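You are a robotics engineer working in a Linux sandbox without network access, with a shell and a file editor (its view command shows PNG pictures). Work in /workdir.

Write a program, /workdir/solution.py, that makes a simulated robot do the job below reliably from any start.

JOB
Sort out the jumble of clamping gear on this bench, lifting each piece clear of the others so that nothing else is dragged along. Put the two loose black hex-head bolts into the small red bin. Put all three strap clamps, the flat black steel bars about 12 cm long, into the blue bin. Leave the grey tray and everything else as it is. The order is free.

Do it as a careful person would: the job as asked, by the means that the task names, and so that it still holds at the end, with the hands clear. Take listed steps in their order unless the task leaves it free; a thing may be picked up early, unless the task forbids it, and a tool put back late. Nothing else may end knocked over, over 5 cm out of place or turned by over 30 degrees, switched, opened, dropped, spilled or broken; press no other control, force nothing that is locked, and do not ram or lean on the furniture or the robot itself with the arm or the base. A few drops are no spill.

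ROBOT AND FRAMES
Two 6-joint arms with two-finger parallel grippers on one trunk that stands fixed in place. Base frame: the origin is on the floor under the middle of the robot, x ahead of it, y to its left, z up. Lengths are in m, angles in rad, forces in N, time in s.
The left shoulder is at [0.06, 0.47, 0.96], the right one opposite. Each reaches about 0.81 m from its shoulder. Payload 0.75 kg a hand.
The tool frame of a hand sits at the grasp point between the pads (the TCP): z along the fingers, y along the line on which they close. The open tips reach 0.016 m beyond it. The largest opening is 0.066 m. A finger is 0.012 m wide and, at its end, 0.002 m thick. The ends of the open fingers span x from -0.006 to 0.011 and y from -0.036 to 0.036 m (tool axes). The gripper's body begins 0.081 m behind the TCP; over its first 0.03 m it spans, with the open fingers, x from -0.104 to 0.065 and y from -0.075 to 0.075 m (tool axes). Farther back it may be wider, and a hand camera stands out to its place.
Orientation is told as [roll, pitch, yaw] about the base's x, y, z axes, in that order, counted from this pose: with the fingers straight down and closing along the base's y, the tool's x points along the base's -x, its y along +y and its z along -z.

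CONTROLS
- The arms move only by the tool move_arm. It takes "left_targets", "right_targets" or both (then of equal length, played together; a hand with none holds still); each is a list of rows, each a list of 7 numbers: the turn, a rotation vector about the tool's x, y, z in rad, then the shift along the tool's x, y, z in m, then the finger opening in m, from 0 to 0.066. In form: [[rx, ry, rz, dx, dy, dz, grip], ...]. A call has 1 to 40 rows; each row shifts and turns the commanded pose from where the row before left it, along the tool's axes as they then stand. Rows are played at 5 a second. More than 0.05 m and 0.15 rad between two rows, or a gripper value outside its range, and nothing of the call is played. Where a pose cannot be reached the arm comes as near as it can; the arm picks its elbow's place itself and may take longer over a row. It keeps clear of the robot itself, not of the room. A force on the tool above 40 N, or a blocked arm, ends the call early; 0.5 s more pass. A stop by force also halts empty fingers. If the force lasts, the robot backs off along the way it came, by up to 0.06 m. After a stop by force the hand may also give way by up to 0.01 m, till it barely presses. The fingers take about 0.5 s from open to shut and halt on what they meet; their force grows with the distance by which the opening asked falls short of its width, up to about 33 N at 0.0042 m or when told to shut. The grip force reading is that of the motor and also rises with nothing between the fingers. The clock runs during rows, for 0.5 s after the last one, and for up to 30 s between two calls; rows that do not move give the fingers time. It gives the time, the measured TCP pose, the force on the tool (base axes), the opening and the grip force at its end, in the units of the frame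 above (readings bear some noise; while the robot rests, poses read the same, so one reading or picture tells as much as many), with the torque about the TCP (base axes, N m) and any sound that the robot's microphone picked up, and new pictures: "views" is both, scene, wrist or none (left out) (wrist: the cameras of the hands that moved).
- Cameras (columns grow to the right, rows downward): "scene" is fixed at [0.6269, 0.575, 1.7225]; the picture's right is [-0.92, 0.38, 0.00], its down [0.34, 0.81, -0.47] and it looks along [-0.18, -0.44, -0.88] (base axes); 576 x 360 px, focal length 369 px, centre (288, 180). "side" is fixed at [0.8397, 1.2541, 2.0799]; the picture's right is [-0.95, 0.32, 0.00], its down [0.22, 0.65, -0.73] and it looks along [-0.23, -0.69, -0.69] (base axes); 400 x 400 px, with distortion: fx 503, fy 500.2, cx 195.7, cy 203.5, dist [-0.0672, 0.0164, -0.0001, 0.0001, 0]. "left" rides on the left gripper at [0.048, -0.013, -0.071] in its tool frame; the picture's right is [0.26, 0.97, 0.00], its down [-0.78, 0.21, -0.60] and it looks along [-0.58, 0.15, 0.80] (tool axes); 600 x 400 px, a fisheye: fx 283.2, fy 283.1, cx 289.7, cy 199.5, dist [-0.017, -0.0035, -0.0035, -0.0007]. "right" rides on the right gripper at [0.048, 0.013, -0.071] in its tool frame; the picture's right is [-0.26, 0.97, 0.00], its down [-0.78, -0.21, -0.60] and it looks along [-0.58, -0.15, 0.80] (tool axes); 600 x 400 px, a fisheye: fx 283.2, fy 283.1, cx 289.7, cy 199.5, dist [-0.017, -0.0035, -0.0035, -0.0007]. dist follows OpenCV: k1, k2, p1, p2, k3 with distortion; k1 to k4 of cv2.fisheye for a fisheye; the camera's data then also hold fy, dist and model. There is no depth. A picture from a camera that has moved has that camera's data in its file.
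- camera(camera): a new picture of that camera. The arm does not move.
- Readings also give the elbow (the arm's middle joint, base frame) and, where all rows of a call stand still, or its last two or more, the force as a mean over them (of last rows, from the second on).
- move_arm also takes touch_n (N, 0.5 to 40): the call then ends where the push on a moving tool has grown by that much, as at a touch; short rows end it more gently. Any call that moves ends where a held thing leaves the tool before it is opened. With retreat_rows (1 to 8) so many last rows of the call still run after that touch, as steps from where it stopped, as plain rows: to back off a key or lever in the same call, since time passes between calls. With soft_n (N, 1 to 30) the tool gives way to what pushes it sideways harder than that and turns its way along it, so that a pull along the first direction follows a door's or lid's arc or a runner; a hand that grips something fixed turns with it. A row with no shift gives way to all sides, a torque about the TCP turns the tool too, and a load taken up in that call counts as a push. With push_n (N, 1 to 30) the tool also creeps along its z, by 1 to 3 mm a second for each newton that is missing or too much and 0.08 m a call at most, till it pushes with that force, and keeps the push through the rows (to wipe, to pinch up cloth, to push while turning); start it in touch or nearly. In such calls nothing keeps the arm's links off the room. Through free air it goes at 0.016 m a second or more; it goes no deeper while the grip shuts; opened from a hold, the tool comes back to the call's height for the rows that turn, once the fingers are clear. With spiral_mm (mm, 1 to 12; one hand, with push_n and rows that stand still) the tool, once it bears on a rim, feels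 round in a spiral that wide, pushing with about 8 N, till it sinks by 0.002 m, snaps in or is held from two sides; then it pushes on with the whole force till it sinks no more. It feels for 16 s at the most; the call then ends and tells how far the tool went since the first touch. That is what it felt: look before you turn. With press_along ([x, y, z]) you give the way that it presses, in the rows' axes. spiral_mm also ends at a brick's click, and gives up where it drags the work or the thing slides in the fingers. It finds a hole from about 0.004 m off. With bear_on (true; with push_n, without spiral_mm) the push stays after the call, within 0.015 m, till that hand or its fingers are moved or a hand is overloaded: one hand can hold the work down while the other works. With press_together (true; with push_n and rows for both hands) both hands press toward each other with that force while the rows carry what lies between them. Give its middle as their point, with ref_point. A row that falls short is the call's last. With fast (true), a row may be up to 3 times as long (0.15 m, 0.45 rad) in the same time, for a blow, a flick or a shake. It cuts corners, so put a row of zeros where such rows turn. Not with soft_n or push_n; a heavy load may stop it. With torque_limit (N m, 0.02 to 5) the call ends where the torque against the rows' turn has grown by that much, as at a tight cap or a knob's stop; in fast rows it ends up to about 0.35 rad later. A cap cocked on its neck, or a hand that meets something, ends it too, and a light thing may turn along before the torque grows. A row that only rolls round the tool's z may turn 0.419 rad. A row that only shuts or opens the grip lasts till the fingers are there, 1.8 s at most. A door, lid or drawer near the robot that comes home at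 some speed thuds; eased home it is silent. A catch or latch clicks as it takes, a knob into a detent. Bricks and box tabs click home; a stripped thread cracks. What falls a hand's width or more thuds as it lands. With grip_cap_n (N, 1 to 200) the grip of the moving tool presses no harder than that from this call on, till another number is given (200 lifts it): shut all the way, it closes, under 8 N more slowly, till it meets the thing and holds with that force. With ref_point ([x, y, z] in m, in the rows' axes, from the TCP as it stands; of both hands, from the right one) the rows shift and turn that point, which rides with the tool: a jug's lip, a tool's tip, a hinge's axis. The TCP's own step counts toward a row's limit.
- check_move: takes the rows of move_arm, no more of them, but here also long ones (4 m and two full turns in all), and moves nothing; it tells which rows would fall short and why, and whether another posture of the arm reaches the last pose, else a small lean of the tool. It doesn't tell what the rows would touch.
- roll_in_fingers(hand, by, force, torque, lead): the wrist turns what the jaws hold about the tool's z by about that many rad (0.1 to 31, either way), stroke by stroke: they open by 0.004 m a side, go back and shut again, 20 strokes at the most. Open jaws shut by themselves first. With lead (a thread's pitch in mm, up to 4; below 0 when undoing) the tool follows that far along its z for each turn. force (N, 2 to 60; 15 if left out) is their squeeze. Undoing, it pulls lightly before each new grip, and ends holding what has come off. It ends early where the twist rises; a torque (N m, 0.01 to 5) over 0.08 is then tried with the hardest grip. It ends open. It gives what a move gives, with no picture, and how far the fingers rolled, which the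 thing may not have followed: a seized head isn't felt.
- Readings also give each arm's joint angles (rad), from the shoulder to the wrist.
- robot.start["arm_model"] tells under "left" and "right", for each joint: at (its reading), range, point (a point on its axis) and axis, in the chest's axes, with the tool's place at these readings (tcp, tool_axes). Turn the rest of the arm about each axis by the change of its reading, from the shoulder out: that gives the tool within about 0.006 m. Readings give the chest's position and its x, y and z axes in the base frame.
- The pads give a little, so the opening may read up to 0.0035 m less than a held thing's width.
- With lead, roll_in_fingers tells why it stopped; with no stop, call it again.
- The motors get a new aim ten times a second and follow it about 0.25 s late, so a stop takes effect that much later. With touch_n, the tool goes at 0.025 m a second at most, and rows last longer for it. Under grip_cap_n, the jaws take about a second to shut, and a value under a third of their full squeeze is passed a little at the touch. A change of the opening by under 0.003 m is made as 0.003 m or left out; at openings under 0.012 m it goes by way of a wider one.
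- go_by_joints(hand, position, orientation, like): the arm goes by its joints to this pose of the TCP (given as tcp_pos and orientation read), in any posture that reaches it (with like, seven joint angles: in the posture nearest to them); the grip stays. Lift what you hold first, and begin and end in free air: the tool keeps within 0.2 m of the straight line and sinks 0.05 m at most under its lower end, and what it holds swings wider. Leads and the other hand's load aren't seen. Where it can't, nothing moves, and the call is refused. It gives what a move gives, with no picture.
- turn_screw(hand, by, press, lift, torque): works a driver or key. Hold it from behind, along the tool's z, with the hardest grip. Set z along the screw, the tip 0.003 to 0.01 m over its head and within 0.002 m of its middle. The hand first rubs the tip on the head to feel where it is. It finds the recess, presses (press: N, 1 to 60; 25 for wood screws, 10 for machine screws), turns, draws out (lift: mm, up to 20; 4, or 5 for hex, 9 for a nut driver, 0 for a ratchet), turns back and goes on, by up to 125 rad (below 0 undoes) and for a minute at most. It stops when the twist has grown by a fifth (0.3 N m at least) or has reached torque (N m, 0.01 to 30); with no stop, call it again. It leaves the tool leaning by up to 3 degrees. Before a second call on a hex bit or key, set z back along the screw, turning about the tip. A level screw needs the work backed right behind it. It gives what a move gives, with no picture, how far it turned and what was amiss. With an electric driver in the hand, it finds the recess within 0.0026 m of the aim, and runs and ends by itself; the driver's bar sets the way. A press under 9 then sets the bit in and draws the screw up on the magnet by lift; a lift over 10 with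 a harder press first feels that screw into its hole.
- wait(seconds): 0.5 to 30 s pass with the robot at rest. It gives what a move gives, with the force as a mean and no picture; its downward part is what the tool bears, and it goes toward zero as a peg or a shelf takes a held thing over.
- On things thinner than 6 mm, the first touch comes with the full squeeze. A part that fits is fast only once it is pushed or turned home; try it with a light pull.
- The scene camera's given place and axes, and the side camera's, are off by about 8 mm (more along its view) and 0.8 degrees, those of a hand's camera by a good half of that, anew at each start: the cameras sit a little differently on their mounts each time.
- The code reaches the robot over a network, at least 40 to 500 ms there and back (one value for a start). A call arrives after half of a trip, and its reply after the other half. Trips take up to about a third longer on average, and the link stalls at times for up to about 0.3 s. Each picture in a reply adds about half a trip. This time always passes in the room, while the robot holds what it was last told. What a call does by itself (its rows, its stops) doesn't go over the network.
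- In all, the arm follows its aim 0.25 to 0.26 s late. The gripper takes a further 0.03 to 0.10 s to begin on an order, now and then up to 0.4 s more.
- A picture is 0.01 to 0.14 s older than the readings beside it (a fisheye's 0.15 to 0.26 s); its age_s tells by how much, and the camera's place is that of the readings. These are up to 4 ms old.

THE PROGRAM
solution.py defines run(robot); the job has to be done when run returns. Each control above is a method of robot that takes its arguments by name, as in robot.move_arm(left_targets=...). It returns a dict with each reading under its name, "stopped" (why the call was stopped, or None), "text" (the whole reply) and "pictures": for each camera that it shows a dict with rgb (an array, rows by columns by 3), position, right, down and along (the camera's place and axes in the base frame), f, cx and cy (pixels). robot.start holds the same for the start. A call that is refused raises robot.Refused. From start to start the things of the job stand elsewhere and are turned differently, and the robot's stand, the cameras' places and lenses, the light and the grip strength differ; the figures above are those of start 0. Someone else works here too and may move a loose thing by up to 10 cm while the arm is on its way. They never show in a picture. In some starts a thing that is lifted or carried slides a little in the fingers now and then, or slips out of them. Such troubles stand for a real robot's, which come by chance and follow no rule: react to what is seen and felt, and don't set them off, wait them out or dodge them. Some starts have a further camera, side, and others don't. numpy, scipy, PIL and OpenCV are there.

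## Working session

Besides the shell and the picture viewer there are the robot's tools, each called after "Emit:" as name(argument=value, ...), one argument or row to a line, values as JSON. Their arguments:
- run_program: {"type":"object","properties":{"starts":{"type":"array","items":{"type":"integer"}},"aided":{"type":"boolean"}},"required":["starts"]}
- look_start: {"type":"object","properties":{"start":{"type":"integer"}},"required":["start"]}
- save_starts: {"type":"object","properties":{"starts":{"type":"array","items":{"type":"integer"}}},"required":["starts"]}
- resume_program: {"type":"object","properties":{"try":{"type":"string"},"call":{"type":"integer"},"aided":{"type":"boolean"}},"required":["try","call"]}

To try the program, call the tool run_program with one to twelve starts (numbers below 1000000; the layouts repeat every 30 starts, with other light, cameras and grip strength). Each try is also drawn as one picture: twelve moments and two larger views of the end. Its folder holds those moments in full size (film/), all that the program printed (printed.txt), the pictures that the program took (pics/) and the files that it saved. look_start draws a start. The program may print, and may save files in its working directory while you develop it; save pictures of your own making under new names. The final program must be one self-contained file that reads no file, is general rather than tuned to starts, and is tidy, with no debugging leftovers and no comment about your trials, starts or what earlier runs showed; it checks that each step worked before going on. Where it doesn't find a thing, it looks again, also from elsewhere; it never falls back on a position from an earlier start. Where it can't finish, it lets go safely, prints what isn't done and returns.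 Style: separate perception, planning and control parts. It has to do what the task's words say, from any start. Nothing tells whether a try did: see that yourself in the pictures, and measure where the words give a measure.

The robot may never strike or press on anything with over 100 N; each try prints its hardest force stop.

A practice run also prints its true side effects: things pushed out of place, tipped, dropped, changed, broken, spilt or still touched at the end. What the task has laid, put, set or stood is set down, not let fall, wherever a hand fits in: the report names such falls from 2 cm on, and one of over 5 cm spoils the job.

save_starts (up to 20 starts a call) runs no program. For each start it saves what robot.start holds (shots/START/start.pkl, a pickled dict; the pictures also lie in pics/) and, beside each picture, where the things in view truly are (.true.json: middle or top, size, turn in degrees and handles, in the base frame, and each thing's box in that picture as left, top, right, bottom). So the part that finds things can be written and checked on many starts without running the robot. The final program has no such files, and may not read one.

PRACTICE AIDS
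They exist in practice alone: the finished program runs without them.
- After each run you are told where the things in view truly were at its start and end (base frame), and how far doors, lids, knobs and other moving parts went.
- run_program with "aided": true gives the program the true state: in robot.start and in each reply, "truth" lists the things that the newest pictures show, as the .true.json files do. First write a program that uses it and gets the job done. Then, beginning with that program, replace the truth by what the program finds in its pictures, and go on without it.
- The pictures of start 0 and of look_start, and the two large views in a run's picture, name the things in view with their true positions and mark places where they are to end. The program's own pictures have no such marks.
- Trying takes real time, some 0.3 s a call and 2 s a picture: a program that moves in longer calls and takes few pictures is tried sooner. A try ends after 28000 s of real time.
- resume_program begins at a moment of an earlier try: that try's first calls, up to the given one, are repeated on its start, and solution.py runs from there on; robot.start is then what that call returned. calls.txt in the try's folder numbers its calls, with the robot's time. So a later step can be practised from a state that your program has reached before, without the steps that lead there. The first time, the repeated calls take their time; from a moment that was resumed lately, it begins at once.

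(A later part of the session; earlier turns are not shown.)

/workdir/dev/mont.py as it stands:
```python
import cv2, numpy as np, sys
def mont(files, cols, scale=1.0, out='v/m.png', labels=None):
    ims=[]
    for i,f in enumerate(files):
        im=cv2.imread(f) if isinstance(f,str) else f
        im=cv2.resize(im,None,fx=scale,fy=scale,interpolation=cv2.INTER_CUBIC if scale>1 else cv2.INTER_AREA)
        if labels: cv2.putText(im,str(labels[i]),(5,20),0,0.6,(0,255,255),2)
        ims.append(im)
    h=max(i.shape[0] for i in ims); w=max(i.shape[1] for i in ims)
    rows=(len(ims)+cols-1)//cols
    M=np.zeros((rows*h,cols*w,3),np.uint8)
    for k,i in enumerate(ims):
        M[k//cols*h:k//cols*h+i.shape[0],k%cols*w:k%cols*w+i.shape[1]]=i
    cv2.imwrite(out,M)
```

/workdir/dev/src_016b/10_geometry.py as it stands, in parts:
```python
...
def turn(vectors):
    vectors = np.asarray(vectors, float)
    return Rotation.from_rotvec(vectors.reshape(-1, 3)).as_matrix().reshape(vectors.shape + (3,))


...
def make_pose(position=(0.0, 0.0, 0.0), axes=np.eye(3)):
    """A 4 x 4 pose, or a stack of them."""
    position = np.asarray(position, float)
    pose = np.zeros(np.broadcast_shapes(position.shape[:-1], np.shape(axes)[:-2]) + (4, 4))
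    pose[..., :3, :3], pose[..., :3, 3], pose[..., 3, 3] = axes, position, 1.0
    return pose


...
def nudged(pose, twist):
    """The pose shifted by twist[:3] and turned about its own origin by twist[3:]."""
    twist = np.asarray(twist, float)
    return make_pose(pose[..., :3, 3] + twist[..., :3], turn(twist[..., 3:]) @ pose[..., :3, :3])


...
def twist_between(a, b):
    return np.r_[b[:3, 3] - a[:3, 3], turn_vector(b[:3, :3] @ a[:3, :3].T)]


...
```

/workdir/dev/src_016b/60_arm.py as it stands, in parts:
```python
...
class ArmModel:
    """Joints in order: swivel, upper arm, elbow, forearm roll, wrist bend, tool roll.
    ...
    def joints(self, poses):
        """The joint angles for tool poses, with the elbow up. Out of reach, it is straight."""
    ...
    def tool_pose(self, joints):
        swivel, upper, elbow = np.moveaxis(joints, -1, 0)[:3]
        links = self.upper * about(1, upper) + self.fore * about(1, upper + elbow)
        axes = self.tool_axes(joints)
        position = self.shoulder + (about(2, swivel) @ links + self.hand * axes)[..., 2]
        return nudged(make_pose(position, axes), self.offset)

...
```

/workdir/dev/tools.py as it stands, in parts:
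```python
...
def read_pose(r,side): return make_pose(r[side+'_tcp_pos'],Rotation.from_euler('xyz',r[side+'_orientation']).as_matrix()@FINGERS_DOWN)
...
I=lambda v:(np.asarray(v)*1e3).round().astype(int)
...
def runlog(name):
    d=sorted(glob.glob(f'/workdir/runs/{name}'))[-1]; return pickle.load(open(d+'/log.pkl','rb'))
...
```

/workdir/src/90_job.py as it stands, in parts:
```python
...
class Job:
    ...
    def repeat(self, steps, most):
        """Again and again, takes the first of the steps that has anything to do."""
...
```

Emit:
run_program(
  starts=[35,17,8,2],
  aided=true,
)

```text
start 35: the program ran to its end; ended at 503 s after 160 calls; force stops 0; side effects: none; picture: runs/016_start35/film.png
truly, at the start (base frame, m): long hex bolt middle [0.275, -0.035, 0.791], turned -120.0 degrees; reject bin middle [0.348, -0.196, 0.806], turned 114.0 degrees; long hex bolt middle [0.338, -0.03, 0.791], turned -70.0 degrees; strap clamp middle [0.324, 0.147, 0.799], turned 180.0 degrees; parts bin middle [0.598, 0.275, 0.812], turned -86.0 degrees; strap clamp middle [0.275, 0.074, 0.799], turned -90.0 degrees; strap clamp middle [0.338, 0.074, 0.799], turned -90.0 degrees; first bench front tapping arm housing middle [0.557, 0.195, 1.095], turned to 0.0 degrees (shut -110.0, open 110.0); first bench rear tapping arm housing middle [0.52, -0.52, 1.095], turned to 0.0 degrees (shut -110.0, open 110.0); first bench front tapping arm power switch middle [0.633, 0.33, 1.19], turned to 0.0 degrees (shut 0.0, open 90.0); first bench front tapping arm gas spring rod middle [0.354, 0.034, 1.283], turned to -0.0 degrees (shut -80.0, open 80.0); empty tap holder middle [0.295, 0.44, 0.813], turned 180.0 degrees; first bench rear tapping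 arm elbow middle [0.332, -0.743, 1.24], turned to -0.0 degrees (shut -73.0, open 227.0); first bench front tapping arm elbow middle [0.409, -0.055, 1.24], turned to -0.0 degrees (shut -64.0, open 236.0); setting block middle [0.525, -0.29, 0.802], turned -132.0 degrees; report tray middle [0.305, 0.04, 0.793], turned -90.0 degrees
truly, at the end (base frame, m): long hex bolt middle [0.332, -0.216, 0.792], turned -77.0 degrees; reject bin middle [0.348, -0.196, 0.806], turned 114.0 degrees; long hex bolt middle [0.375, -0.199, 0.792], turned -66.0 degrees; strap clamp middle [0.61, 0.312, 0.815], turned 157.0 degrees; parts bin middle [0.593, 0.274, 0.812], turned -85.0 degrees; strap clamp middle [0.54, 0.276, 0.799], turned -66.0 degrees; strap clamp middle [0.573, 0.275, 0.799], turned -64.0 degrees; setting block middle [0.525, -0.29, 0.802], turned -132.0 degrees; shop rag middle [0.517, -0.159, 0.789], its own corners [[0.556, -0.09, 0.787], [0.47, -0.142, 0.777], [0.545, -0.23, 0.777], [0.461, -0.147, 0.777]], 40% lying open; empty tap holder middle [0.295, 0.44, 0.813], turned 180.0 degrees; first bench rear tapping arm housing middle [0.52, -0.52, 1.095], turned to 0.0 degrees (shut -110.0, open 110.0); adjustable wrench middle [0.637, -0.127, 0.784], turned -140.0 degrees; first bench front tapping arm power switch middle [0.633, 0.33, 1.19], turned to 0.0 degrees (shut 0.0, open 90.0); first bench front tapping arm elbow middle [0.409, -0.055, 1.24], turned to -0.0 degrees (shut -64.0, open 236.0); first bench front tapping arm housing middle [0.557, 0.195, 1.095], turned to 0.0 degrees (shut -110.0, open 110.0); shop rag middle [0.517, 0.049, 0.787], its own corners [[0.565, 0.082, 0.777], [0.485, 0.039, 0.777], [0.42, 0.01, 0.777], [0.592, 0.0, 0.777]],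 49% lying open
truly, parts that move: first bench front tapping arm housing turns from -110 (shut) to 110 (open) degrees: 0 at the start, 0 to 0 on the way, 0 at the end; first bench rear tapping arm housing turns from -110 (shut) to 110 (open) degrees: 0 at the start, 0 to 0 on the way, 0 at the end; first bench front tapping arm power switch turns from 0 (shut) to 90 (open) degrees: 0 at the start, 0 to 0 on the way, 0 at the end; first bench front tapping arm gas spring rod turns from -80 (shut) to 80 (open) degrees: -0 at the start, -0 to -0 on the way, -0 at the end; first bench rear tapping arm elbow turns from -73 (shut) to 227 (open) degrees: -0 at the start, -0 to -0 on the way, -0 at the end; first bench front tapping arm elbow turns from -64 (shut) to 236 (open) degrees: -0 at the start, -0 to -0 on the way, -0 at the end; first bench right drawer slides from 0 (shut) to 380 (open) mm: 0 at the start, 0 to 0 on the way, 0 at the end; first bench left drawer slides from 0 (shut) to 380 (open) mm: 0 at the start, 0 to 0 on the way, 0 at the end
Not done: a strap clamp is not seen in the blue bin.

start 17: the program ran to its end; ended at 418 s after 133 calls; force stops 0; side effects: none; picture: runs/016_start17/film.png
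truly, at the start (base frame, m): long hex bolt middle [0.375, -0.085, 0.791], turned -120.0 degrees; reject bin middle [0.423, -0.387, 0.806], turned -99.0 degrees; long hex bolt middle [0.438, -0.08, 0.791], turned -70.0 degrees; strap clamp middle [0.424, 0.097, 0.799], turned 180.0 degrees; parts bin middle [0.69, 0.198, 0.812], turned 47.0 degrees; strap clamp middle [0.375, 0.024, 0.799], turned -90.0 degrees; strap clamp middle [0.438, 0.024, 0.799], turned -90.0 degrees; first bench front tapping arm lower bar middle [0.293, 0.0, 1.335], turned to -0.0 degrees (shut 9.0, open -56.0); first bench front tapping arm gas spring rod middle [0.454, -0.016, 1.283], turned to -0.0 degrees (shut -80.0, open 80.0); first bench front tapping arm elbow middle [0.509, -0.105, 1.24], turned to -0.0 degrees (shut -64.0, open 236.0); first bench front tapping arm gas spring middle [0.363, 0.029, 1.385], slid to -0.0 (shut -0.12, open 0.12); first bench front tapping arm housing middle [0.657, 0.145, 1.095], turned to 0.0 degrees (shut -110.0, open 110.0); report tray middle [0.405, -0.01, 0.793], turned -90.0 degrees; first bench front tapping arm upper bar middle [0.297, -0.001, 1.431], turned to -0.0 degrees (shut -61.0, open 14.0); empty tap holder middle [-0.01, 0.149, 1.273], turned 180.0 degrees; empty tap holder middle [0.395, 0.39, 0.813], turned 180.0 degrees
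truly, at the end (base frame, m): long hex bolt middle [0.451, -0.376, 0.791], turned -99.0 degrees; reject bin middle [0.423, -0.386, 0.806], turned -99.0 degrees; long hex bolt middle [0.404, -0.369, 0.792], turned -77.0 degrees; strap clamp middle [0.696, 0.248, 0.799], turned 147.0 degrees; parts bin middle [0.689, 0.197, 0.812], turned 47.0 degrees; strap clamp middle [0.64, 0.193, 0.799], turned -42.0 degrees; strap clamp middle [0.671, 0.22, 0.799], turned -34.0 degrees; empty tap holder middle [0.395, 0.39, 0.813], turned 180.0 degrees; setting block middle [0.625, -0.34, 0.802], turned -132.0 degrees; first bench rear tapping arm housing middle [0.62, -0.57, 1.095], turned to 0.0 degrees (shut -110.0, open 110.0); shop rag middle [0.617, -0.209, 0.789], its own corners [[0.656, -0.14, 0.787], [0.57, -0.193, 0.777], [0.645, -0.281, 0.777], [0.561, -0.198, 0.777]], 40% lying open; first bench rear tapping arm power switch middle [0.717, -0.45, 1.19], turned to 0.0 degrees (shut 0.0, open 90.0); first bench front tapping arm housing middle [0.657, 0.145, 1.095], turned to 0.0 degrees (shut -110.0, open 110.0); adjustable wrench middle [0.737, -0.177, 0.784], turned -140.0 degrees; first bench front tapping arm power switch middle [0.733, 0.28, 1.19], turned to 0.0 degrees (shut 0.0, open 90.0); first bench right drawer middle [0.45, -0.216, 0.602], slid to 0.0 (shut 0.0, open 0.38)
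truly, parts that move: first bench front tapping arm lower bar turns from 9 (shut) to -56 (open) degrees: -0 at the start, -0 to -0 on the way, -0 at the end; first bench front tapping arm gas spring rod turns from -80 (shut) to 80 (open) degrees: -0 at the start, -0 to -0 on the way, -0 at the end; first bench front tapping arm elbow turns from -64 (shut) to 236 (open) degrees: -0 at the start, -0 to -0 on the way, -0 at the end; first bench front tapping arm gas spring slides from -120 (shut) to 120 (open) mm: -0 at the start, -0 to -0 on the way, -0 at the end; first bench front tapping arm housing turns from -110 (shut) to 110 (open) degrees: 0 at the start, 0 to 0 on the way, 0 at the end; first bench front tapping arm upper bar turns from -61 (shut) to 14 (open) degrees: -0 at the start, -0 to -0 on the way, -0 at the end; first bench rear tapping arm housing turns from -110 (shut) to 110 (open) degrees: 0 at the start, 0 to 0 on the way, 0 at the end; first bench rear tapping arm power switch turns from 0 (shut) to 90 (open) degrees: 0 at the start, 0 to 0 on the way, 0 at the end

start 8: the program ran to its end; ended at 354 s after 148 calls; force stops 5, the hardest at 40 N; side effects: strap was dropped, not set down; strap clamp was let fall 6 cm into its place; picture: runs/016_start8/film.png
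truly, at the start (base frame, m): long hex bolt middle [0.475, -0.135, 0.791], turned -120.0 degrees; reject bin middle [0.46, -0.416, 0.806], turned 176.0 degrees; long hex bolt middle [0.538, -0.13, 0.791], turned -70.0 degrees; strap clamp middle [0.524, 0.047, 0.799], turned 180.0 degrees; parts bin middle [0.707, 0.224, 0.812], turned 80.0 degrees; strap clamp middle [0.475, -0.026, 0.799], turned -90.0 degrees; strap clamp middle [0.538, -0.026, 0.799], turned -90.0 degrees; first bench front tapping arm lower bar middle [0.393, -0.05, 1.335], turned to -0.0 degrees (shut 9.0, open -56.0); report tray middle [0.505, -0.06, 0.793], turned -90.0 degrees; empty tap holder middle [0.09, 0.098, 1.273], turned 180.0 degrees; first bench front tapping arm gas spring rod middle [0.554, -0.066, 1.283], turned to -0.0 degrees (shut -80.0, open 80.0); first bench front tapping arm elbow middle [0.609, -0.155, 1.24], turned to -0.0 degrees (shut -64.0, open 236.0); empty tap holder middle [0.495, 0.34, 0.813], turned 180.0 degrees; first bench front tapping arm chuck middle [0.09, 0.098, 1.31], turned to -0.0 degrees (shut 0.0, open 360.0); first bench front tapping arm gas spring middle [0.463, -0.021, 1.385], slid to -0.0 (shut -0.12, open 0.12); first bench front tapping arm upper bar middle [0.396, -0.051, 1.431], turned to -0.0 degrees (shut -61.0, open 14.0)
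truly, at the end (base frame, m): long hex bolt middle [0.471, -0.437, 0.792], turned -164.0 degrees; reject bin middle [0.46, -0.417, 0.806], turned 178.0 degrees; long hex bolt middle [0.471, -0.392, 0.791], turned -172.0 degrees; strap clamp middle [0.683, 0.262, 0.799], turned -171.0 degrees; parts bin middle [0.707, 0.224, 0.812], turned 80.0 degrees; strap clamp middle [0.708, 0.178, 0.789], turned -18.0 degrees; strap clamp middle [0.75, 0.242, 0.799], turned 7.0 degrees; empty tap holder middle [0.495, 0.34, 0.813], turned 180.0 degrees; setting block middle [0.725, -0.39, 0.802], turned -132.0 degrees; shop rag middle [0.717, -0.259, 0.789], its own corners [[0.756, -0.19, 0.787], [0.67, -0.243, 0.777], [0.745, -0.331, 0.777], [0.661, -0.248, 0.777]], 40% lying open; first bench rear tapping arm housing middle [0.72, -0.62, 1.095], turned to 0.0 degrees (shut -110.0, open 110.0); first bench right drawer middle [0.55, -0.266, 0.602], slid to 0.0 (shut 0.0, open 0.38); report tray middle [0.507, -0.063, 0.793], turned -90.0 degrees; first bench front tapping arm elbow middle [0.609, -0.155, 1.24], turned to -0.0 degrees (shut -64.0, open 236.0); adjustable wrench middle [0.837, -0.227, 0.784], turned -140.0 degrees; first bench left drawer middle [0.55, 0.166, 0.602], slid to 0.0 (shut 0.0, open 0.38)
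truly, parts that move: first bench front tapping arm lower bar turns from 9 (shut) to -56 (open) degrees: -0 at the start, -0 to -0 on the way, -0 at the end; first bench front tapping arm gas spring rod turns from -80 (shut) to 80 (open) degrees: -0 at the start, -0 to -0 on the way, -0 at the end; first bench front tapping arm elbow turns from -64 (shut) to 236 (open) degrees: -0 at the start, -0 to -0 on the way, -0 at the end; first bench front tapping arm chuck turns from 0 (shut) to 360 (open) degrees: -0 at the start, -0 to -0 on the way, -0 at the end; first bench front tapping arm gas spring slides from -120 (shut) to 120 (open) mm: -0 at the start, -0 to -0 on the way, -0 at the end; first bench front tapping arm upper bar turns from -61 (shut) to 14 (open) degrees: -0 at the start, -0 to -0 on the way, -0 at the end; first bench right drawer slides from 0 (shut) to 380 (open) mm: 0 at the start, 0 to 0 on the way, 0 at the end; first bench left drawer slides from 0 (shut) to 380 (open) mm: 0 at the start, 0 to 0 on the way, 0 at the end
Setback: stopped in row 11 (left hand): the force on the tool passed its limit at 40 N (the readings are from after the stop); the commanded pose is now the measured one
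Setback: stopped in row 2 (left hand): the force on the tool passed its limit at 40 N (the readings are from after the stop); the commanded pose is now the measured one
Setback: stopped in row 10 (left hand): the force on the tool passed its limit at 40 N (the readings are from after the stop); the commanded pose is now the measured one
Setback: there is no way into the blue bin
Setback: there is no way into the blue bin
Setback: there is no way into the blue bin
Setback: there is no way into the blue bin
Setback: there is no way into the tray
Setback: stopped in row 8 (left hand): the force on the tool passed its limit at 40 N (the readings are from after the stop); the commanded pose is now the measured one
Setback: stopped in row 27 (left hand): the force on the tool passed its limit at 40 N (the readings are from after the stop); the commanded pose is now the measured one

start 2: the program ran to its end; ended at 377 s after 143 calls; force stops 1, the hardest at 40 N; side effects: none; picture: runs/016_start2/film.png
truly, at the start (base frame, m): long hex bolt middle [0.375, -0.085, 0.791], turned -120.0 degrees; reject bin middle [0.412, -0.341, 0.806], turned 18.0 degrees; long hex bolt middle [0.438, -0.08, 0.791], turned -70.0 degrees; strap clamp middle [0.424, 0.097, 0.799], turned 180.0 degrees; parts bin middle [0.667, 0.209, 0.812], turned -113.0 degrees; strap clamp middle [0.375, 0.024, 0.799], turned -90.0 degrees; strap clamp middle [0.438, 0.024, 0.799], turned -90.0 degrees; first bench front tapping arm elbow middle [0.509, -0.105, 1.24], turned to -0.0 degrees (shut -64.0, open 236.0); first bench front tapping arm lower bar middle [0.293, 0.0, 1.335], turned to -0.0 degrees (shut 9.0, open -56.0); report tray middle [0.405, -0.01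, 0.793], turned -90.0 degrees; first bench front tapping arm gas spring rod middle [0.454, -0.016, 1.283], turned to -0.0 degrees (shut -80.0, open 80.0); first bench front tapping arm gas spring middle [0.363, 0.029, 1.385], slid to -0.0 (shut -0.12, open 0.12); empty tap holder middle [-0.01, 0.149, 1.273], turned -180.0 degrees; first bench front tapping arm housing middle [0.657, 0.145, 1.095], turned to 0.0 degrees (shut -110.0, open 110.0); shop rag middle [0.617, -0.209, 0.789], its own corners [[0.656, -0.14, 0.787], [0.57, -0.192, 0.777], [0.645, -0.28, 0.777], [0.561, -0.197, 0.777]], 40% lying open; first bench front tapping arm upper bar middle [0.297, -0.001, 1.431], turned to -0.0 degrees (shut -61.0, open 14.0)
truly, at the end (base frame, m): long hex bolt middle [0.431, -0.358, 0.792], turned -153.0 degrees; reject bin middle [0.412, -0.341, 0.806], turned 18.0 degrees; long hex bolt middle [0.419, -0.31, 0.792], turned -162.0 degrees; strap clamp middle [0.685, 0.24, 0.799], turned 167.0 degrees; parts bin middle [0.666, 0.208, 0.812], turned -113.0 degrees; strap clamp middle [0.633, 0.18, 0.799], turned -34.0 degrees; strap clamp middle [0.643, 0.216, 0.799], turned -35.0 degrees; empty tap holder middle [0.395, 0.39, 0.813], turned 180.0 degrees; setting block middle [0.625, -0.34, 0.802], turned -132.0 degrees; shop rag middle [0.617, -0.209, 0.789], its own corners [[0.656, -0.14, 0.787], [0.57, -0.192, 0.777], [0.645, -0.28, 0.777], [0.561, -0.197, 0.777]], 40% lying open; first bench rear tapping arm housing middle [0.62, -0.57, 1.095], turned to 0.0 degrees (shut -110.0, open 110.0); adjustable wrench middle [0.737, -0.177, 0.784], turned -140.0 degrees; first bench front tapping arm housing middle [0.657, 0.145, 1.095], turned to 0.0 degrees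 (shut -110.0, open 110.0); report tray middle [0.407, -0.01, 0.793], turned -90.0 degrees; first bench rear tapping arm power switch middle [0.718, -0.449, 1.19], turned to 0.0 degrees (shut 0.0, open 90.0); first bench front tapping arm power switch middle [0.733, 0.28, 1.19], turned to 0.0 degrees (shut 0.0, open 90.0)
truly, parts that move: first bench front tapping arm elbow turns from -64 (shut) to 236 (open) degrees: -0 at the start, -0 to -0 on the way, 0 at the end; first bench front tapping arm lower bar turns from 9 (shut) to -56 (open) degrees: -0 at the start, -0 to -0 on the way, -0 at the end; first bench front tapping arm gas spring rod turns from -80 (shut) to 80 (open) degrees: -0 at the start, -0 to -0 on the way, -0 at the end; first bench front tapping arm gas spring slides from -120 (shut) to 120 (open) mm: -0 at the start, -0 to -0 on the way, -0 at the end; first bench front tapping arm housing turns from -110 (shut) to 110 (open) degrees: 0 at the start, 0 to 0 on the way, 0 at the end; first bench front tapping arm upper bar turns from -61 (shut) to 14 (open) degrees: -0 at the start, -0 to -0 on the way, -0 at the end; first bench rear tapping arm housing turns from -110 (shut) to 110 (open) degrees: 0 at the start, 0 to 0 on the way, 0 at the end; first bench right drawer slides from 0 (shut) to 380 (open) mm: 0 at the start, 0 to 0 on the way, 0 at the end
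Setback: stopped in row 8 (left hand): the force on the tool passed its limit at 40 N (the readings are from after the stop); the commanded pose is now the measured one
```

```bash
cd /workdir; cut -c1-170 runs/016_start8/out.txt | head -110
```

```text
FIXTURES ['[ 594 -182  776] -119', '[507 -51 776] 90', '[708 232 776] -9', '[ 463 -405  776] 86'] 32s
    r c1 t21 q [ 148  424 1508] e [-2  4  8  6 -5 -7] mm [-1  0 -4] F 7 w 0.0661
FACE [508 -60 776]
    l c2 t24 q [-887  791 1107] e [ 0  2 -9  2  8  0] mm [ 1 -1  2] F 9 w 0.0661
  look 0 c3 [439  18 903] [ -1   2   2   5 -46 -65] tray:0.92 1.5s
FACE [508 -60 776]
    l c4 t28 q [-1134   847   866] e [-2 -7 16  3 -5 -5] mm [-2  2 -1] F 27 w 0.0661
  look 1 c5 [365 -34 945] [ -1   1   4   9 -24 -69] tapp:0.79 tray:0.87 1.8s
      cand 2 0.79 [541 -20 796] 90; 0.79 [541 -20 796] 89; 0.77 [477 -20 796] 89; 0.75 [540 -20 796] 91
      cand 2 0.82 [ 538 -115  790] -69; 0.81 [ 538 -115  790] -69; 0.76 [ 482 -121  790] -119; 0.73 [ 481 -121  790] -116
PLACE b4 [ 538 -115  790] -69
      cand 2 0.80 [541 -20 796] 90; 0.77 [477 -20 796] 89; 0.77 [541 -20 796] 88; 0.75 [540 -20 796] 91
      cand 2 0.77 [ 482 -121  790] -119; 0.73 [ 482 -121  790] -122; 0.66 [ 480 -120  790] -113; 0.59 [ 476 -128  790] -117
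PLACE s2 [541 -20 796] 90
      cand 2 0.78 [477 -20 796] 89; 0.65 [523  56 797] 0; 0.62 [529  56 797] -179; 0.62 [486 -20 789] 89 z[ 0.  1. -0.]
      cand 2 0.76 [ 482 -121  790] -119; 0.74 [ 482 -121  790] -116; 0.74 [ 482 -121  790] -122; 0.60 [ 478 -119  790] -110
PLACE s1 [477 -20 796] 89
      cand 2 0.68 [523  56 797] 0; 0.64 [528  56 797] -179; 0.57 [523  59 796] 3; 0.55 [528  59 797] -177
      cand 2 0.80 [ 482 -121  790] -119; 0.73 [ 480 -120  790] -115; 0.73 [ 482 -121  790] -123; 0.57 [ 475 -131  790] 52
PLACE b3 [ 482 -121  790] -119
      cand 2 0.67 [523  55 797] 0; 0.64 [528  56 797] -179; 0.57 [523  58 796] 3; 0.55 [528  59 797] -177
PLACE s0 [523  55 797] 0
TAKE s2 [540 -20 796] 89 cost 3.1 [44 21  0] lean [-0.51  0.24]
    l c7 t74 q [-698 1136  566] e [  5   9 -25  -8  14   6] mm [3 0 3] F 18 w 0.0661
  look 2 c8 [545   0 886] [  3   4   1   8 -40 -52] tray:0.81 s1:0.73 s2:0.71 b4:0.85 1.8s
    l c9 t76 q [-706 1162  615] e [ 1  5  0 -7 -8  5] mm [ 1 -1 -2] F 10 w 0.0441
  look 3 c10 [538  -3 855] [  2   4   1   5 -42 -51] tray:0.84 s1:0.72 s2:0.71 1.4s
    l c11 t79 q [-709 1225  637] e [-2 -3  4 -8  1  6] mm [-2 -1  1] F 7 w 0.0441
LOSE s2
    l c13 t84 q [-716 1236  427] e [ -2  12 -26   7  12  -8] mm [ 1 -2  0] F 30 w 0.0198
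DELIVER blue bin
  look 4 c14 [536  -9 863] [  2   5   1   6 -41 -52] tray:0.77 s1:0.75 1.6s
      carry 13.8 to [746 224 805] 150
  STOP 15 stopped in row 11 (left hand): the force on the tool passed its limit at 40 N (the readings are from after the stop); the commanded pose is now the measured one
SETBACK stopped in row 11 (left hand): the force on the tool passed its limit at 40 N (the readings are from after the stop); the commanded pose is now the measured one
DELIVER blue bin
  look 5 c16 [602  -8 904] [  4   7   0  18 -55 -49] tray:0.89 b3:0.89 b4:0.88 2.0s
      carry 15.5 to [691 224 805] 89 z[-0.09 -0.24  0.97]
    l c17 t91 q [-473 1248  383] e [  7   9  16 -35 -22  36] mm [ 2  2 -8] F 29 w 0.0198
  look 6 c18 [670  81 911] [  1   7   1  24 -68 -43] tray:0.79 1.6s
      carry 15.5 to [742 199 805] 150
    l c19 t96 q [-352 1262  310] e [  3  14 -23 -24  -4   4] mm [ 3 -3  1] F 14 w 0.0198
  look 7 c20 [725 206 903] [  0   7   3  24 -58 -43] blue:0.87 1.9s
      carry 18.4 to [749 225 812] -169 z[-0.22  0.13  0.97]
    l c21 t99 q [-482 1253  325] e [ -3  -9 -10 -20  -7  -6] mm [ 0 -7 10] F 9 w 0.0198
  look 8 c22 [725 215 916] [ -1   6   2  32 -40 -57] blue:0.56 2.2s
      carry 12.2 to [753 263 805] -169
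    l c23 t101 q [-411 1253  344] e [  3   1   9 -25 -17   1] mm [ 0 -2 -4] F 9 w 0.0198
  look 9 c24 [731 256 901] [ -2   5   3  35 -33 -65] blue:0.80 1.9s
      carry 11.9 to [753 263 805] -169
    l c25 t105 q [-404 1309  421] e [ -1  18 -27 -28  -1   5] mm [ 1 -5 -3] F 12 w 0.0198
    l c26 t106 q [-404 1331  444] e [ -1   8 -17 -18  -6  -1] mm [ 2 -4  0] F 10 w 0.0198
    l c27 t107 q [-404 1333  446] e [ -1   1 -11 -18  -2   1] mm [ 1 -4  2] F 9 w 0.0198
    l c28 t108 q [-404 1338  453] e [ -1   2  -9 -21 -10  -4] mm [ 1 -5  2] F 11 w 0.0198
    l c29 t110 q [-404 1340  451] e [ -1  -3 -12 -24  -4   1] mm [ 2 -5  6] F 26 w 0.0198
    l c30 t111 q [-403 1345  445] e [  1   4  -6 -11   1  -6] mm [ 0  0 -1] F 10 w 0.0198
PLACE s2 [757 255 796] -169
    l c32 t115 q [-402 1250  325] e [  1  -3  -6 -11   0  -3] mm [ 1 -2  4] F 11 w 0.0308
      cand 1 0.60 [754 250 797] -173; 0.59 [754 249 796] -171; 0.46 [755 246 796] -166; 0.37 [735 249 797] -175
LOSE s2
PLACE s2 [754 250 797] -173
  look 10 c34 [733 257 914] [ -2   5   3  39 -30 -67] blue:0.89 s2:0.76 2.1s
TAKE s1 [477 -20 796] 90 cost 0.7 [44 21  0] lean [-0.42  0.12]
    l c35 t128 q [-795 1043  691] e [  0 -29  28  -1 -16   9] mm [-1  1  9] F 18 w 0.0657
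  look 11 c36 [477 -17 894] [ -1   5   4   4 -53 -60] tray:0.84 s1:0.74 b3:0.86 b4:0.89 2.0s
    l c37 t130 q [-804 1118  657] e [ -6 -17  29   1 -14   6] mm [-5  0  1] F 24 w 0.0437
  look 12 c38 [471 -19 855] [ -1   5   2   1 -53 -62] tray:0.84 s1:0.69 b3:0.91 1.4s
    l c39 t133 q [-797 1186  661] e [ 2 -4 -2 -3 -2  8] mm [ 2 -1  4] F 9 w 0.0437
LOSE s1
    l c41 t137 q [-808 1199  478] e [ 0 10 -6  3 -2  2] mm [ 1  0 -5] F 21 w 0.0198
DELIVER blue bin
  look 13 c42 [477 -28 859] [ -1   5   2  -3 -52 -64] tray:0.79 1.9s
      carry 10.6 to [675 211 805] -179
    l c43 t143 q [-530 1207  447] e [  4   8 -23  -3   1 -10] mm [3 1 4] F 10 w 0.0198
  look 14 c44 [725 113 953] [ -1   6   5  39 -54 -53]  1.6s
      carry 11.8 to [712 203 813] 151 z[-0.26 -0.03  0.97]
    l c45 t147 q [-382 1216  361] e [  4   9  11 -17 -18   0] mm [ 1  0 -9] F 28 w 0.0198
  look 15 c46 [712 202 909] [ -1   5   3  34 -53 -53] blue:0.90 s2:0.81 1.9s
      carry 16.1 to [651 230 800] 70 z[-0.01 -0.26  0.97]
  STOP 47 stopped in row 2 (left hand): the force on the tool passed its limit at 40 N (the readings are from after the stop); the commanded pose is now the measured one 
SETBACK stopped in row 2 (left hand): the force on the tool passed its limit at 40 N (the readings are from after the stop); the commanded pose is now the measured one
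DELIVER blue bin
  look 16 c48 [715 200 907] [  0   5   3  33 -52 -52] blue:0.89 s2:0.82 1.5s
      carry 11.1 to [712 204 813] 150 z[-0.26 -0.03  0.97]
  STOP 49 stopped in row 10 (left hand): the force on the tool passed its limit at 40 N (the readings are from after the stop); the commanded pose is now the measured one
SETBACK stopped in row 10 (left hand): the force on the tool passed its limit at 40 N (the readings are from after the stop); the commanded pose is now the measured one
    l c50 t154 q [-383 1243  383] e [ 1  3  8  2 -4  0] mm [-1  1 -5] F 18 w 0.0198
DELIVER blue bin
  look 17 c51 [710 204 881] [  0   5   3  32 -48 -53] blue:0.85 s2:0.76 1.5s
      carry None
SETBACK there is no way into the blue bin
DELIVER blue bin
  look 18 c52 [710 204 882] [  0   5   3  32 -47 -54] blue:0.86 s2:0.78 2.5s
      carry None
SETBACK there is no way into the blue bin
DELIVER blue bin
  look 19 c53 [710 204 882] [  1   5   4  32 -47 -55] blue:0.88 s2:0.80 2.4s
      carry None
SETBACK there is no way into the blue bin
DELIVER blue bin
  look 20 c54 [710 204 883] [  1   5   5  31 -47 -55] blue:0.86 s2:0.76 3.7s
      carry None
SETBACK there is no way into the blue bin
DELIVER tray
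  look 21 c55 [710 204 884] [  1   5   5  31 -47 -54] blue:0.87 s2:0.76 2.5s
      carry None
SETBACK there is no way into the tray
    l c56 t159 q [-384 1243  373] e [-1 -1  0  0 -5  1] mm [ 1 -1  1] F 36 w 0.0198
    l c57 t160 q [-385 1236  408] e [ -1  -8  23  -5 -20   1] mm [-1 -1 -2] F 26 w 0.0198
    l c58 t161 q [-382 1237  406] e [ 2 -9 11 -2 -5 -2] mm [0 1 3] F 9 w 0.0198
```

```bash
cd /workdir && cut -c1-150 runs/016_start8/out.txt | sed -n '111,124p'; cat dev/tools.py | head -60; sed -n '1,75p' src/10_geometry.py | grep -A3 '^def '| grep -v '^--' | grep -v '^$' | head -60
```

```text
    l c59 t162 q [-382 1237  404] e [  1 -12   2   3  -4   4] mm [2 1 8] F 5 w 0.0198
    l c60 t164 q [-383 1239  397] e [-2  2 -7  6  2  0] mm [ 1 -1  2] F 7 w 0.0198
PLACE s1 [720 204 796] 150
TAKE s0 [524  56 797] 0 cost 3.8 [32  7 17] lean [ 0.52 -0.  ]
  STOP 62 stopped in row 8 (left hand): the force on the tool passed its limit at 40 N (the readings are from after the stop); the commanded pose is n
SETBACK stopped in row 8 (left hand): the force on the tool passed its limit at 40 N (the readings are from after the stop); the commanded pose is now
TAKE s0 [524  56 797] 0 cost 3.8 [32  7 17] lean [ 0.52 -0.  ]
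    l c64 t183 q [-861 1011  790] e [  2 -23  11   7  -8   5] mm [ 2  1 11] F 11 w 0.0657
  look 22 c65 [517  52 883] [ -2   3   2  26 -29 -77] tray:0.87 s0:0.87 1.5s
    l c66 t185 q [-863 1063  818] e [ 4 -3  9 -1 -8  3] mm [ 1  2 -1] F 10 w 0.0315
  look 23 c67 [517  55 846] [ -2   2   2  26 -26 -79] tray:0.91 s0:0.83 b4:0.88 1.3s
    l c68 t188 q [-867 1094  832] e [ 0 -7  5 13 -2 -7] mm [1 1 3] F 16 w 0.0323
LOSE s0
    l c70 t190 q [-867 1093  813] e [-1  1  9  2 -4 -9] mm [-2  1 -3] F 21 w 0.0198
import sys; sys.path.insert(0,'/workdir/dev')
from mont import *; from truth import *; from sol import *
def true_pose(t):
    n=t['name']; c=np.array(t['centre']); R=turn([0,0,np.radians(t.get('yaw',0))])
    if 'tray' in n: return TRAY,make_pose([*c[:2],BENCH_TOP],R)
    if n=='reject bin': return RED_BIN,make_pose([*c[:2],BENCH_TOP],R@turn([0,0,np.pi/2]))
    if n=='parts bin': return BLUE_BIN,make_pose([*c[:2],BENCH_TOP],R@turn([0,0,np.pi/2]))
    if 'strap' in n: return CLAMP,make_pose(c+R@[.0025,0,-.0025],R@turn([0,0,np.pi]))
    if 'bolt' in n: return BOLT,make_pose(c+R@[-.007,0,-.0003],R@turn([0,.08,0]))
    return None,None
def true_things(T):
    out=[]
    for t in T:
        sh,p=true_pose(t)
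        if sh is not None: out.append(Thing(t['name'],sh,p))
        if sh is TRAY:
            c=p[:3,3]
            out.append(Thing('beam',BEAM,make_pose(c+[.385,.39,0],turn([0,0,np.arctan2(-.487,-.276)]))@make_pose([.6,0,0])))
    return out
def draw(view,things,k=1.5,blockers=None):
    im=cv2.resize(view.rgb[...,::-1],None,fx=k,fy=k,interpolation=cv2.INTER_CUBIC)
    cs,_=cv2.findContours(view.clear.astype(np.uint8),cv2.RETR_LIST,cv2.CHAIN_APPROX_SIMPLE)
    cv2.polylines(im,[((c+.5)*k).astype(np.int32) for c in cs],True,(255,255,0),1)
    for t in things:
        o=outline_of(view,t,blockers or things).match(1.5)
        for p,h in zip(o.pixels,o.hits()): cv2.circle(im,tuple(((p+.5)*k-.5).round().astype(int)),1,(0,255,0) if h>.5 else (255,0,255),-1)
    return im
def read_pose(r,side): return make_pose(r[side+'_tcp_pos'],Rotation.from_euler('xyz',r[side+'_orientation']).as_matrix()@FINGERS_DOWN)
SH={'report tray':TRAY,'reject bin':RED_BIN,'parts bin':BLUE_BIN,'strap clamp':CLAMP,'long hex bolt':BOLT,'tapping arm':BEAM,'beam':BEAM,'tray':TRAY,'red bin':RED_BIN,'blue bin':BLUE_BIN,'bolt':BOLT}
def logview(e):
    v=View(e['pic']); v.pose=e['pose']@e['mount']; m=inverse(e['mount'])
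    v.clear=v.lens_area&~v.cover(finger_shape(e['width']).solids,m,4)
    if e['load']: v.clear&=~v.cover(SH[e['load'][0]].solids,m@e['load'][1],6)
    return v,[Thing(n,SH[n],p) for n,p in e['things'] if n not in('bench','beam')]
def log(name): return pickle.load(open(f'/workdir/runs/{name}/log.pkl','rb'))
I=lambda v:(np.asarray(v)*1e3).round().astype(int)
np.set_printoptions(linewidth=200,suppress=True,precision=3)
def regview(s,c):
    pose,m=pickle.load(open('/workdir/dev/reg.pkl','rb'))[s,c]; v=View(start(s)['pictures'][c]); v.pose=pose
    if v.fisheye: v.clear=v.lens_area&~v.cover(finger_shape(.0659).solids,inverse(m),4)
    return v
def crop(v,T,k=4,size=(400,300),blockers=None):
    im=draw(v,T,k,blockers); c=v.pixels(carry(inverse(v.pose),T[0].pose[None,:3,3]))[0]*k
    return cv2.getRectSubPix(im,size,(float(c[0]),float(c[1])))
import functools,glob
@functools.lru_cache(2)
def runlog(name):
    d=sorted(glob.glob(f'/workdir/runs/{name}'))[-1]; return pickle.load(open(d+'/log.pkl','rb'))
def lv(name,i):
    L,C=runlog(name); e=dict(L[i]); r=C[e['call']][2]; e['pic']=r['pictures'][e['side']]; v,T=logview(e); return v,T,e,r.get('truth')
def sheet(name,looks,out,k=1,cols=2):
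    ims=[]
    for i in looks:
        v,T,e,_=lv(name,i); im=draw(v,T,k)
        if e['load']:
            v.clear=v.lens_area&~v.cover(finger_shape(e['width']).solids,inverse(e['mount']),4)
            for p in Outline(v,SH[e['load'][0]],e['pose']@e['load'][1]).match(1.5).pixels: cv2.circle(im,tuple((p*k).round().astype(int)),2,(0,255,255),-1)
        cv2.putText(im,str(i),(5,25),0,.8,(0,255,255),2); ims.append(im)
    while len(ims)%cols: ims.append(0*ims[0])
    cv2.imwrite('/workdir/v/'+out,np.vstack([np.hstack(ims[i:i+cols]) for i in range(0,len(ims),cols)]))
def unit(v):
    return v / (np.linalg.norm(v, axis=-1, keepdims=True) + 1e-12)
def turn(vectors):
    vectors = np.asarray(vectors, float)
    return Rotation.from_rotvec(vectors.reshape(-1, 3)).as_matrix().reshape(vectors.shape + (3,))
def about(axis, angles):
    """Turns about the x, y or z axis, given by its number."""
    axes, i, j = np.zeros(np.shape(angles) + (3, 3)), (axis + 1) % 3, (axis + 2) % 3
    axes[..., axis, axis] = 1.0
def turn_vector(matrix):
    return Rotation.from_matrix(matrix).as_rotvec()
def make_pose(position=(0.0, 0.0, 0.0), axes=np.eye(3)):
    """A 4 x 4 pose, or a stack of them."""
    position = np.asarray(position, float)
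    pose = np.zeros(np.broadcast_shapes(position.shape[:-1], np.shape(axes)[:-2]) + (4, 4))
def inverse(pose):
    return np.linalg.inv(pose)
def carry(pose, points):
    """Points of a frame, told in the frame in which its pose (or stack of poses) is given."""
    return points @ np.swapaxes(pose[..., :3, :3], -1, -2) + pose[..., None, :3, 3]
def nudged(pose, twist):
    """The pose shifted by twist[:3] and turned about its own origin by twist[3:]."""
    twist = np.asarray(twist, float)
    return make_pose(pose[..., :3, 3] + twist[..., :3], turn(twist[..., 3:]) @ pose[..., :3, :3])
def shifted(pose, shift):
    return make_pose(pose[..., :3, 3] + shift, pose[..., :3, :3])
def twist_between(a, b):
    return np.r_[b[:3, 3] - a[:3, 3], turn_vector(b[:3, :3] @ a[:3, :3].T)]
def gap_between(a, b):
    """Distance and angle from one pose to another."""
    twist = twist_between(a, b)
    return np.linalg.norm(twist[:3]), np.linalg.norm(twist[3:])
def within(a, b, distance, angle):
    return bool(np.less(gap_between(a, b), (distance, angle)).all())
def box(xs, ys, zs):
    return np.array(list(itertools.product(xs, ys, zs)), float)
```

```bash
cd /workdir/dev && export OMP_NUM_THREADS=1 && cat > w1.py <<'E'
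from tools import *
def jac(m,q):
    P=m.tool_pose(q+np.vstack([np.zeros(6),1e-4*np.eye(6)])); return np.array([twist_between(P[0],p) for p in P[1:]])/1e-4
def series(name,side):
    L,C=runlog(name); st=C[0][2]; m=ArmModel(st,side); A=read_pose(st,side); out=[]; seg=0
    for i,(kind,k,r) in enumerate(C):
        if kind!='move' or side+'_targets' not in k: continue
        aims=[]
        for row in k[side+'_targets']: A=A@make_pose(row[3:6],turn(row[:3])); aims.append(A)
        Rd=read_pose(r,side); q=m.joints(Rd)
        if r['stopped'] or 'out of reach' in r['text']: A=Rd; seg+=1
        W=np.r_[r[side+'_contact_force'],r[side+'_moment']]
        out.append(dict(i=i,q=q,aim=m.joints(A),A=A,tau=jac(m,q)@W,W=W,seg=seg,stop=r['stopped'],aims=m.joints(np.array(aims)),raw=np.delete(r[side+'_joint angles'],2),w=r[side+'_gripper_width']))
    return m,out
if __name__=='__main__':
    m,S=series(sys.argv[1],'left'); K=np.array([43,265,227,78,37,10.4])
    for e in S[:int(sys.argv[2])]:
        est=e['q']-e['tau']/K
        print(e['i'],'S' if e['stop'] else ' ',e['q'][:3].round(2),I(e['q']-e['aim']),I(e['tau']/K),I(twist_between(e['A'],m.tool_pose(est))),I(e['raw']-e['q'])[1:3],'F%.0f'%np.linalg.norm(e['W'][:3]))
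E
python3 w1.py 016_start8 34
```

```text
2   [-0.89  0.79  1.11] [ -3  -8 -17  -2  13  -4] [ -3 -16 -17  -1 -35  -9] [-6  7 -9 44 34 -2] [-196  197] F9
4   [-1.13  0.85  0.87] [  0 -16  19  -1  -6  -1] [ 36  12  33  -9 134  -1] [ -10  -38   33 -156  -72  -86] [-198  197] F27
6   [-0.7   0.54  1.47] [ -2 -14  14  -3   1   4] [-35   3  25   3 104   3] [  32   -2   16  -73 -102   65] [-196  195] F18
7   [-0.7   1.14  0.57] [  1  13 -30  -1  21   0] [ 22 -15 -22  -3 -83   2] [-26   0 -24  74  93 -52] [-197  197] F18
9   [-0.71  1.16  0.62] [  3  -5 -10  -3   2   0] [  9 -15 -16  -4 -43   3] [-12   3 -13  35  47 -19] [-197  198] F10
11   [-0.71  1.22  0.64] [  1 -11  -6  -5   9   2] [ -2 -14 -13  -4 -23   6] [-6  5 -7 21 35 -5] [-197  197] F7
12   [-0.71  1.22  0.64] [  2 -12  -4  -9   5   1] [  8 -17 -13  -4 -24   4] [-11   1  -8  19  38 -13] [-196  197] F7
13   [-0.72  1.24  0.43] [  1  44 -13   4  18  -4] [-25  35  41   9 154   0] [  39   -4   31 -116 -128   71] [-196  198] F30
15 S [-0.67  1.24  0.38] [0 0 0 0 0 0] [-20   1   0   0   4  10] [10 11  1 -7  3 28] [-195  193] F3
17   [-0.47  1.25  0.38] [  5  34  31 -28 -15  32] [ 51  21   0  10 -90   8] [ -38  -29  -29   28   98 -101] [-197  198] F29
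19   [-0.35  1.26  0.31] [  1  40  -6 -29   2  10] [-5 25 23  4 67  3] [ 12  -3  11 -54 -64  10] [-199  200] F14
21   [-0.48  1.25  0.33] [  0  18 -11 -24  -5  -7] [ -7   7   0  -2 -34   4] [ -2   5  -8 -16  31  30] [-197  197] F9
23   [-0.41  1.25  0.34] [  2  27   7 -30 -14  -1] [-15  16   8  -6 -13   4] [  2   8  -9 -22  18  20] [-197  197] F9
25   [-0.4   1.31  0.42] [ -3  19 -28 -43   9  11] [-16  -2  -7  -2 -37 -10] [ -4   9 -14  -5  54  25] [-197  199] F12
26   [-0.4   1.33  0.44] [ -2  12 -20 -36   4   6] [-16  -3  -7  -1 -30  -5] [ -3   9 -10  -9  41  28] [-197  197] F10
27   [-0.4   1.33  0.45] [ -3  23 -14 -35  -2   7] [ 3 13 13 -3 38 13] [  6 -14   7 -56 -36 -15] [-197  196] F9
28   [-0.4   1.34  0.45] [ -3   6 -13 -38  -1   3] [-12  -6 -10   0 -34  -8] [ -6   7 -13  -8  49  25] [-195  195] F11
29   [-0.4   1.34  0.45] [ -3   2 -15 -41  -5   8] [32  6 19 -5 98 -8] [  8 -44  26 -83 -98 -87] [-195  195] F26
30   [-0.4   1.34  0.44] [ -1   8  -9 -28   1   1] [27  5 10  1 57 15] [  2 -30  10 -67 -47 -37] [-197  196] F10
31   [-0.4   1.34  0.44] [ -1   9 -11 -26  -5   3] [26  2  5  0 34 -6] [ -1 -26   4 -38 -28 -45] [-197  197] F6
32   [-0.4   1.25  0.32] [ -1  40  -1 -17 -10  -4] [-9 25 19 -8 36  3] [  9  -2   2 -31 -40  -6] [-196  195] F11
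33   [-0.4   1.25  0.3 ] [  1  42 -26 -33   5   6] [-3 24 19 -7 47  3] [ 10  -7   9 -46 -49 -16] [-195  194] F11
35   [-0.79  1.04  0.69] [  4 -19  17  -8 -16   7] [ 18 -10 -20  -2 -79   5] [-23   6 -12  58  66 -33] [-197  197] F18
37   [-0.8   1.12  0.66] [ -3 -31  32  -6 -20   8] [-30   7  24   3 126   2] [  36   -6   34 -121 -123   63] [-196  196] F24
39   [-0.8   1.19  0.66] [ -2 -24   1 -10 -12  12] [  8 -16 -16  -3 -37   4] [-12   0  -2  17  26 -21] [-196  196] F9
40   [-0.8   1.19  0.66] [ -2 -21  -1 -13 -11  12] [-12 -14  -9  -4  -2   6] [  4   3   2 -10  -2  10] [-197  198] F6
41   [-0.81  1.2   0.48] [  1  31  20  -9 -16  14] [-19  38  36   7  97  -2] [  27   -8   21 -103  -88   35] [-199  201] F21
43   [-0.53  1.21  0.45] [  0  34   4 -19  -3   2] [-12  25  20  -3  39   7] [  7   3   8 -42 -32   3] [-198  201] F10
45   [-0.38  1.22  0.36] [  1  34  34 -31 -26  10] [   7   14   -7    1 -103    0] [-22  -2 -40  28 137 -19] [-197  196] F28
47 S [-0.38  1.21  0.39] [0 0 0 0 0 0] [ 16  -2  -7   0 -46  -5] [-13  -7 -10  23  49 -23] [-195  193] F9
49 S [-0.38  1.24  0.42] [0 0 0 0 0 0] [  10    9  -10    0 -100   -3] [-20   0  -9  39  92 -20] [-196  199] F26
50   [-0.38  1.24  0.38] [ 4 35 23 -1  3  4] [ 8 46 30  2 35 -6] [  5  -5  15 -16 -48  -9] [-194  193] F18
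56   [-0.38  1.24  0.37] [ 2 32 16 -4  1  5] [   1   22   -4    0 -105   -4] [-20   8 -26  52 124 -12] [-198  199] F36
57   [-0.38  1.24  0.41] [ 0 -4 23 -7 -3  5] [  2  10  -8   1 -86   5] [-18   4 -12  30  94  -7] [-196  194] F26
```

```bash
cd /workdir/dev && export OMP_NUM_THREADS=1 && cat > w2.py <<'E'
from w1 import *
from scipy.optimize import least_squares
K0=np.array([43,265,227,78,37,10.4])
for name in ['016_start17','016_start35','016_start8','015_start18']:
  for side in ('left','right'):
    m,S=series(name,side); S=[e for e in S if e['seg']==0]
    if len(S)<8: continue
    J=np.array([jac(m,e['q']) for e in S]); W=np.array([e['W'] for e in S]); A=np.array([e['A'] for e in S]); q=np.array([e['q'] for e in S])
    def pred(x,mode):
        aim=m.joints(nudged(np.eye(4),x[:6])@A); tau=K0*np.exp(x[6:12])*(q-aim)
        if mode=='pos': Jv=J[...,:3]; return np.linalg.solve(Jv.transpose(0,2,1)@Jv+x[12]**2*np.eye(3),Jv.transpose(0,2,1)@tau[...,None])[...,0]
        return np.linalg.solve(J.transpose(0,2,1)@J+np.diag(np.repeat(x[12:14],3)**2),J.transpose(0,2,1)@tau[...,None])[:,:3,0]
    for mode in ('pos','full'):
        r=least_squares(lambda x:np.r_[(pred(x,mode)-W[:,:3]).ravel(),x[6:12]],np.r_[np.zeros(12),.01,.01])
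        print(name,side,len(S),mode,'rms %.2f'%np.sqrt(np.mean(r.fun**2)),I(twist_between(A[3],nudged(np.eye(4),r.x[:6])@A[3])),(K0*np.exp(r.x[6:12])).round(),r.x[12:].round(3))
E
python3 w2.py
```

```text
016_start17 left 66 pos rms 5.22 [  3   1   0 -16  11   9] [129. 247. 897. 287. 197.  10.] [0.335 0.01 ]
016_start17 left 66 full rms 5.10 [ -1  -2  -1 -12  10  -1] [ 154.  473. 2604.   72.  105.   10.] [0.551 0.572]
016_start17 right 33 pos rms 2.81 [ -4   7   1   1 -19  18] [175. 168. 618. 490. 278.  10.] [0.147 0.01 ]
016_start17 right 33 full rms 2.48 [ 1  0 -1  4  4 -5] [ 41. 198. 337.  38.  25.   6.] [0.136 0.14 ]
016_start35 left 77 pos rms 3.41 [ 2 -2  3 -8 -1 -1] [ 81. 217. 538.  27. 212.  10.] [0.199 0.01 ]
016_start35 left 77 full rms 3.18 [ 1 -1  1  2  2 -3] [ 66. 173. 217.   4.  26.   2.] [0.09  0.272]
016_start35 right 33 pos rms 2.70 [ 17  -7  -5 -12 -48  -9] [ 34. 212. 624.  13. 294.  10.] [0.281 0.01 ]
016_start35 right 33 full rms 2.64 [ 16  -4  -1  -6 -48  -3] [ 67. 222. 574.  20. 335. 209.] [0.283 1.279]
016_start8 left 8 pos rms 2.78 [ 34  42 -22 -79 135  78] [ 18. 187. 710.  23. 415.  10.] [-0.    0.01]
016_start8 left 8 full rms 3.21 [-41 -36  -2 -34  62 -84] [ 45.  15. 134.  57.   7.   9.] [ 0. -0.]
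016_start8 right 36 pos rms 3.18 [-2  0 -6 -2  3  0] [ 96. 189. 447.  35. 127.  10.] [0.135 0.01 ]
016_start8 right 36 full rms 2.98 [-2 -1 -5 -6  5  0] [ 78. 207. 305.  42.  97.   7.] [0.158 0.314]
015_start18 left 54 pos rms 5.74 [-25 -24  -3  14  -8 -53] [ 39. 170. 813. 294. 476.  10.] [0.165 0.01 ]
015_start18 left 54 full rms 5.72 [ -5  -5  -2  11  -7 -12] [ 51. 164. 733. 132. 507.   7.] [0.146 1.746]
015_start18 right 35 pos rms 3.83 [  7  -7   1  23  14 -34] [ 72. 158. 435. 400. 275.  10.] [-0.027  0.01 ]
015_start18 right 35 full rms 3.78 [ 19 -25   1  25  20 -76] [ 30. 152. 252. 304. 222.  17.] [0.   0.95]
```

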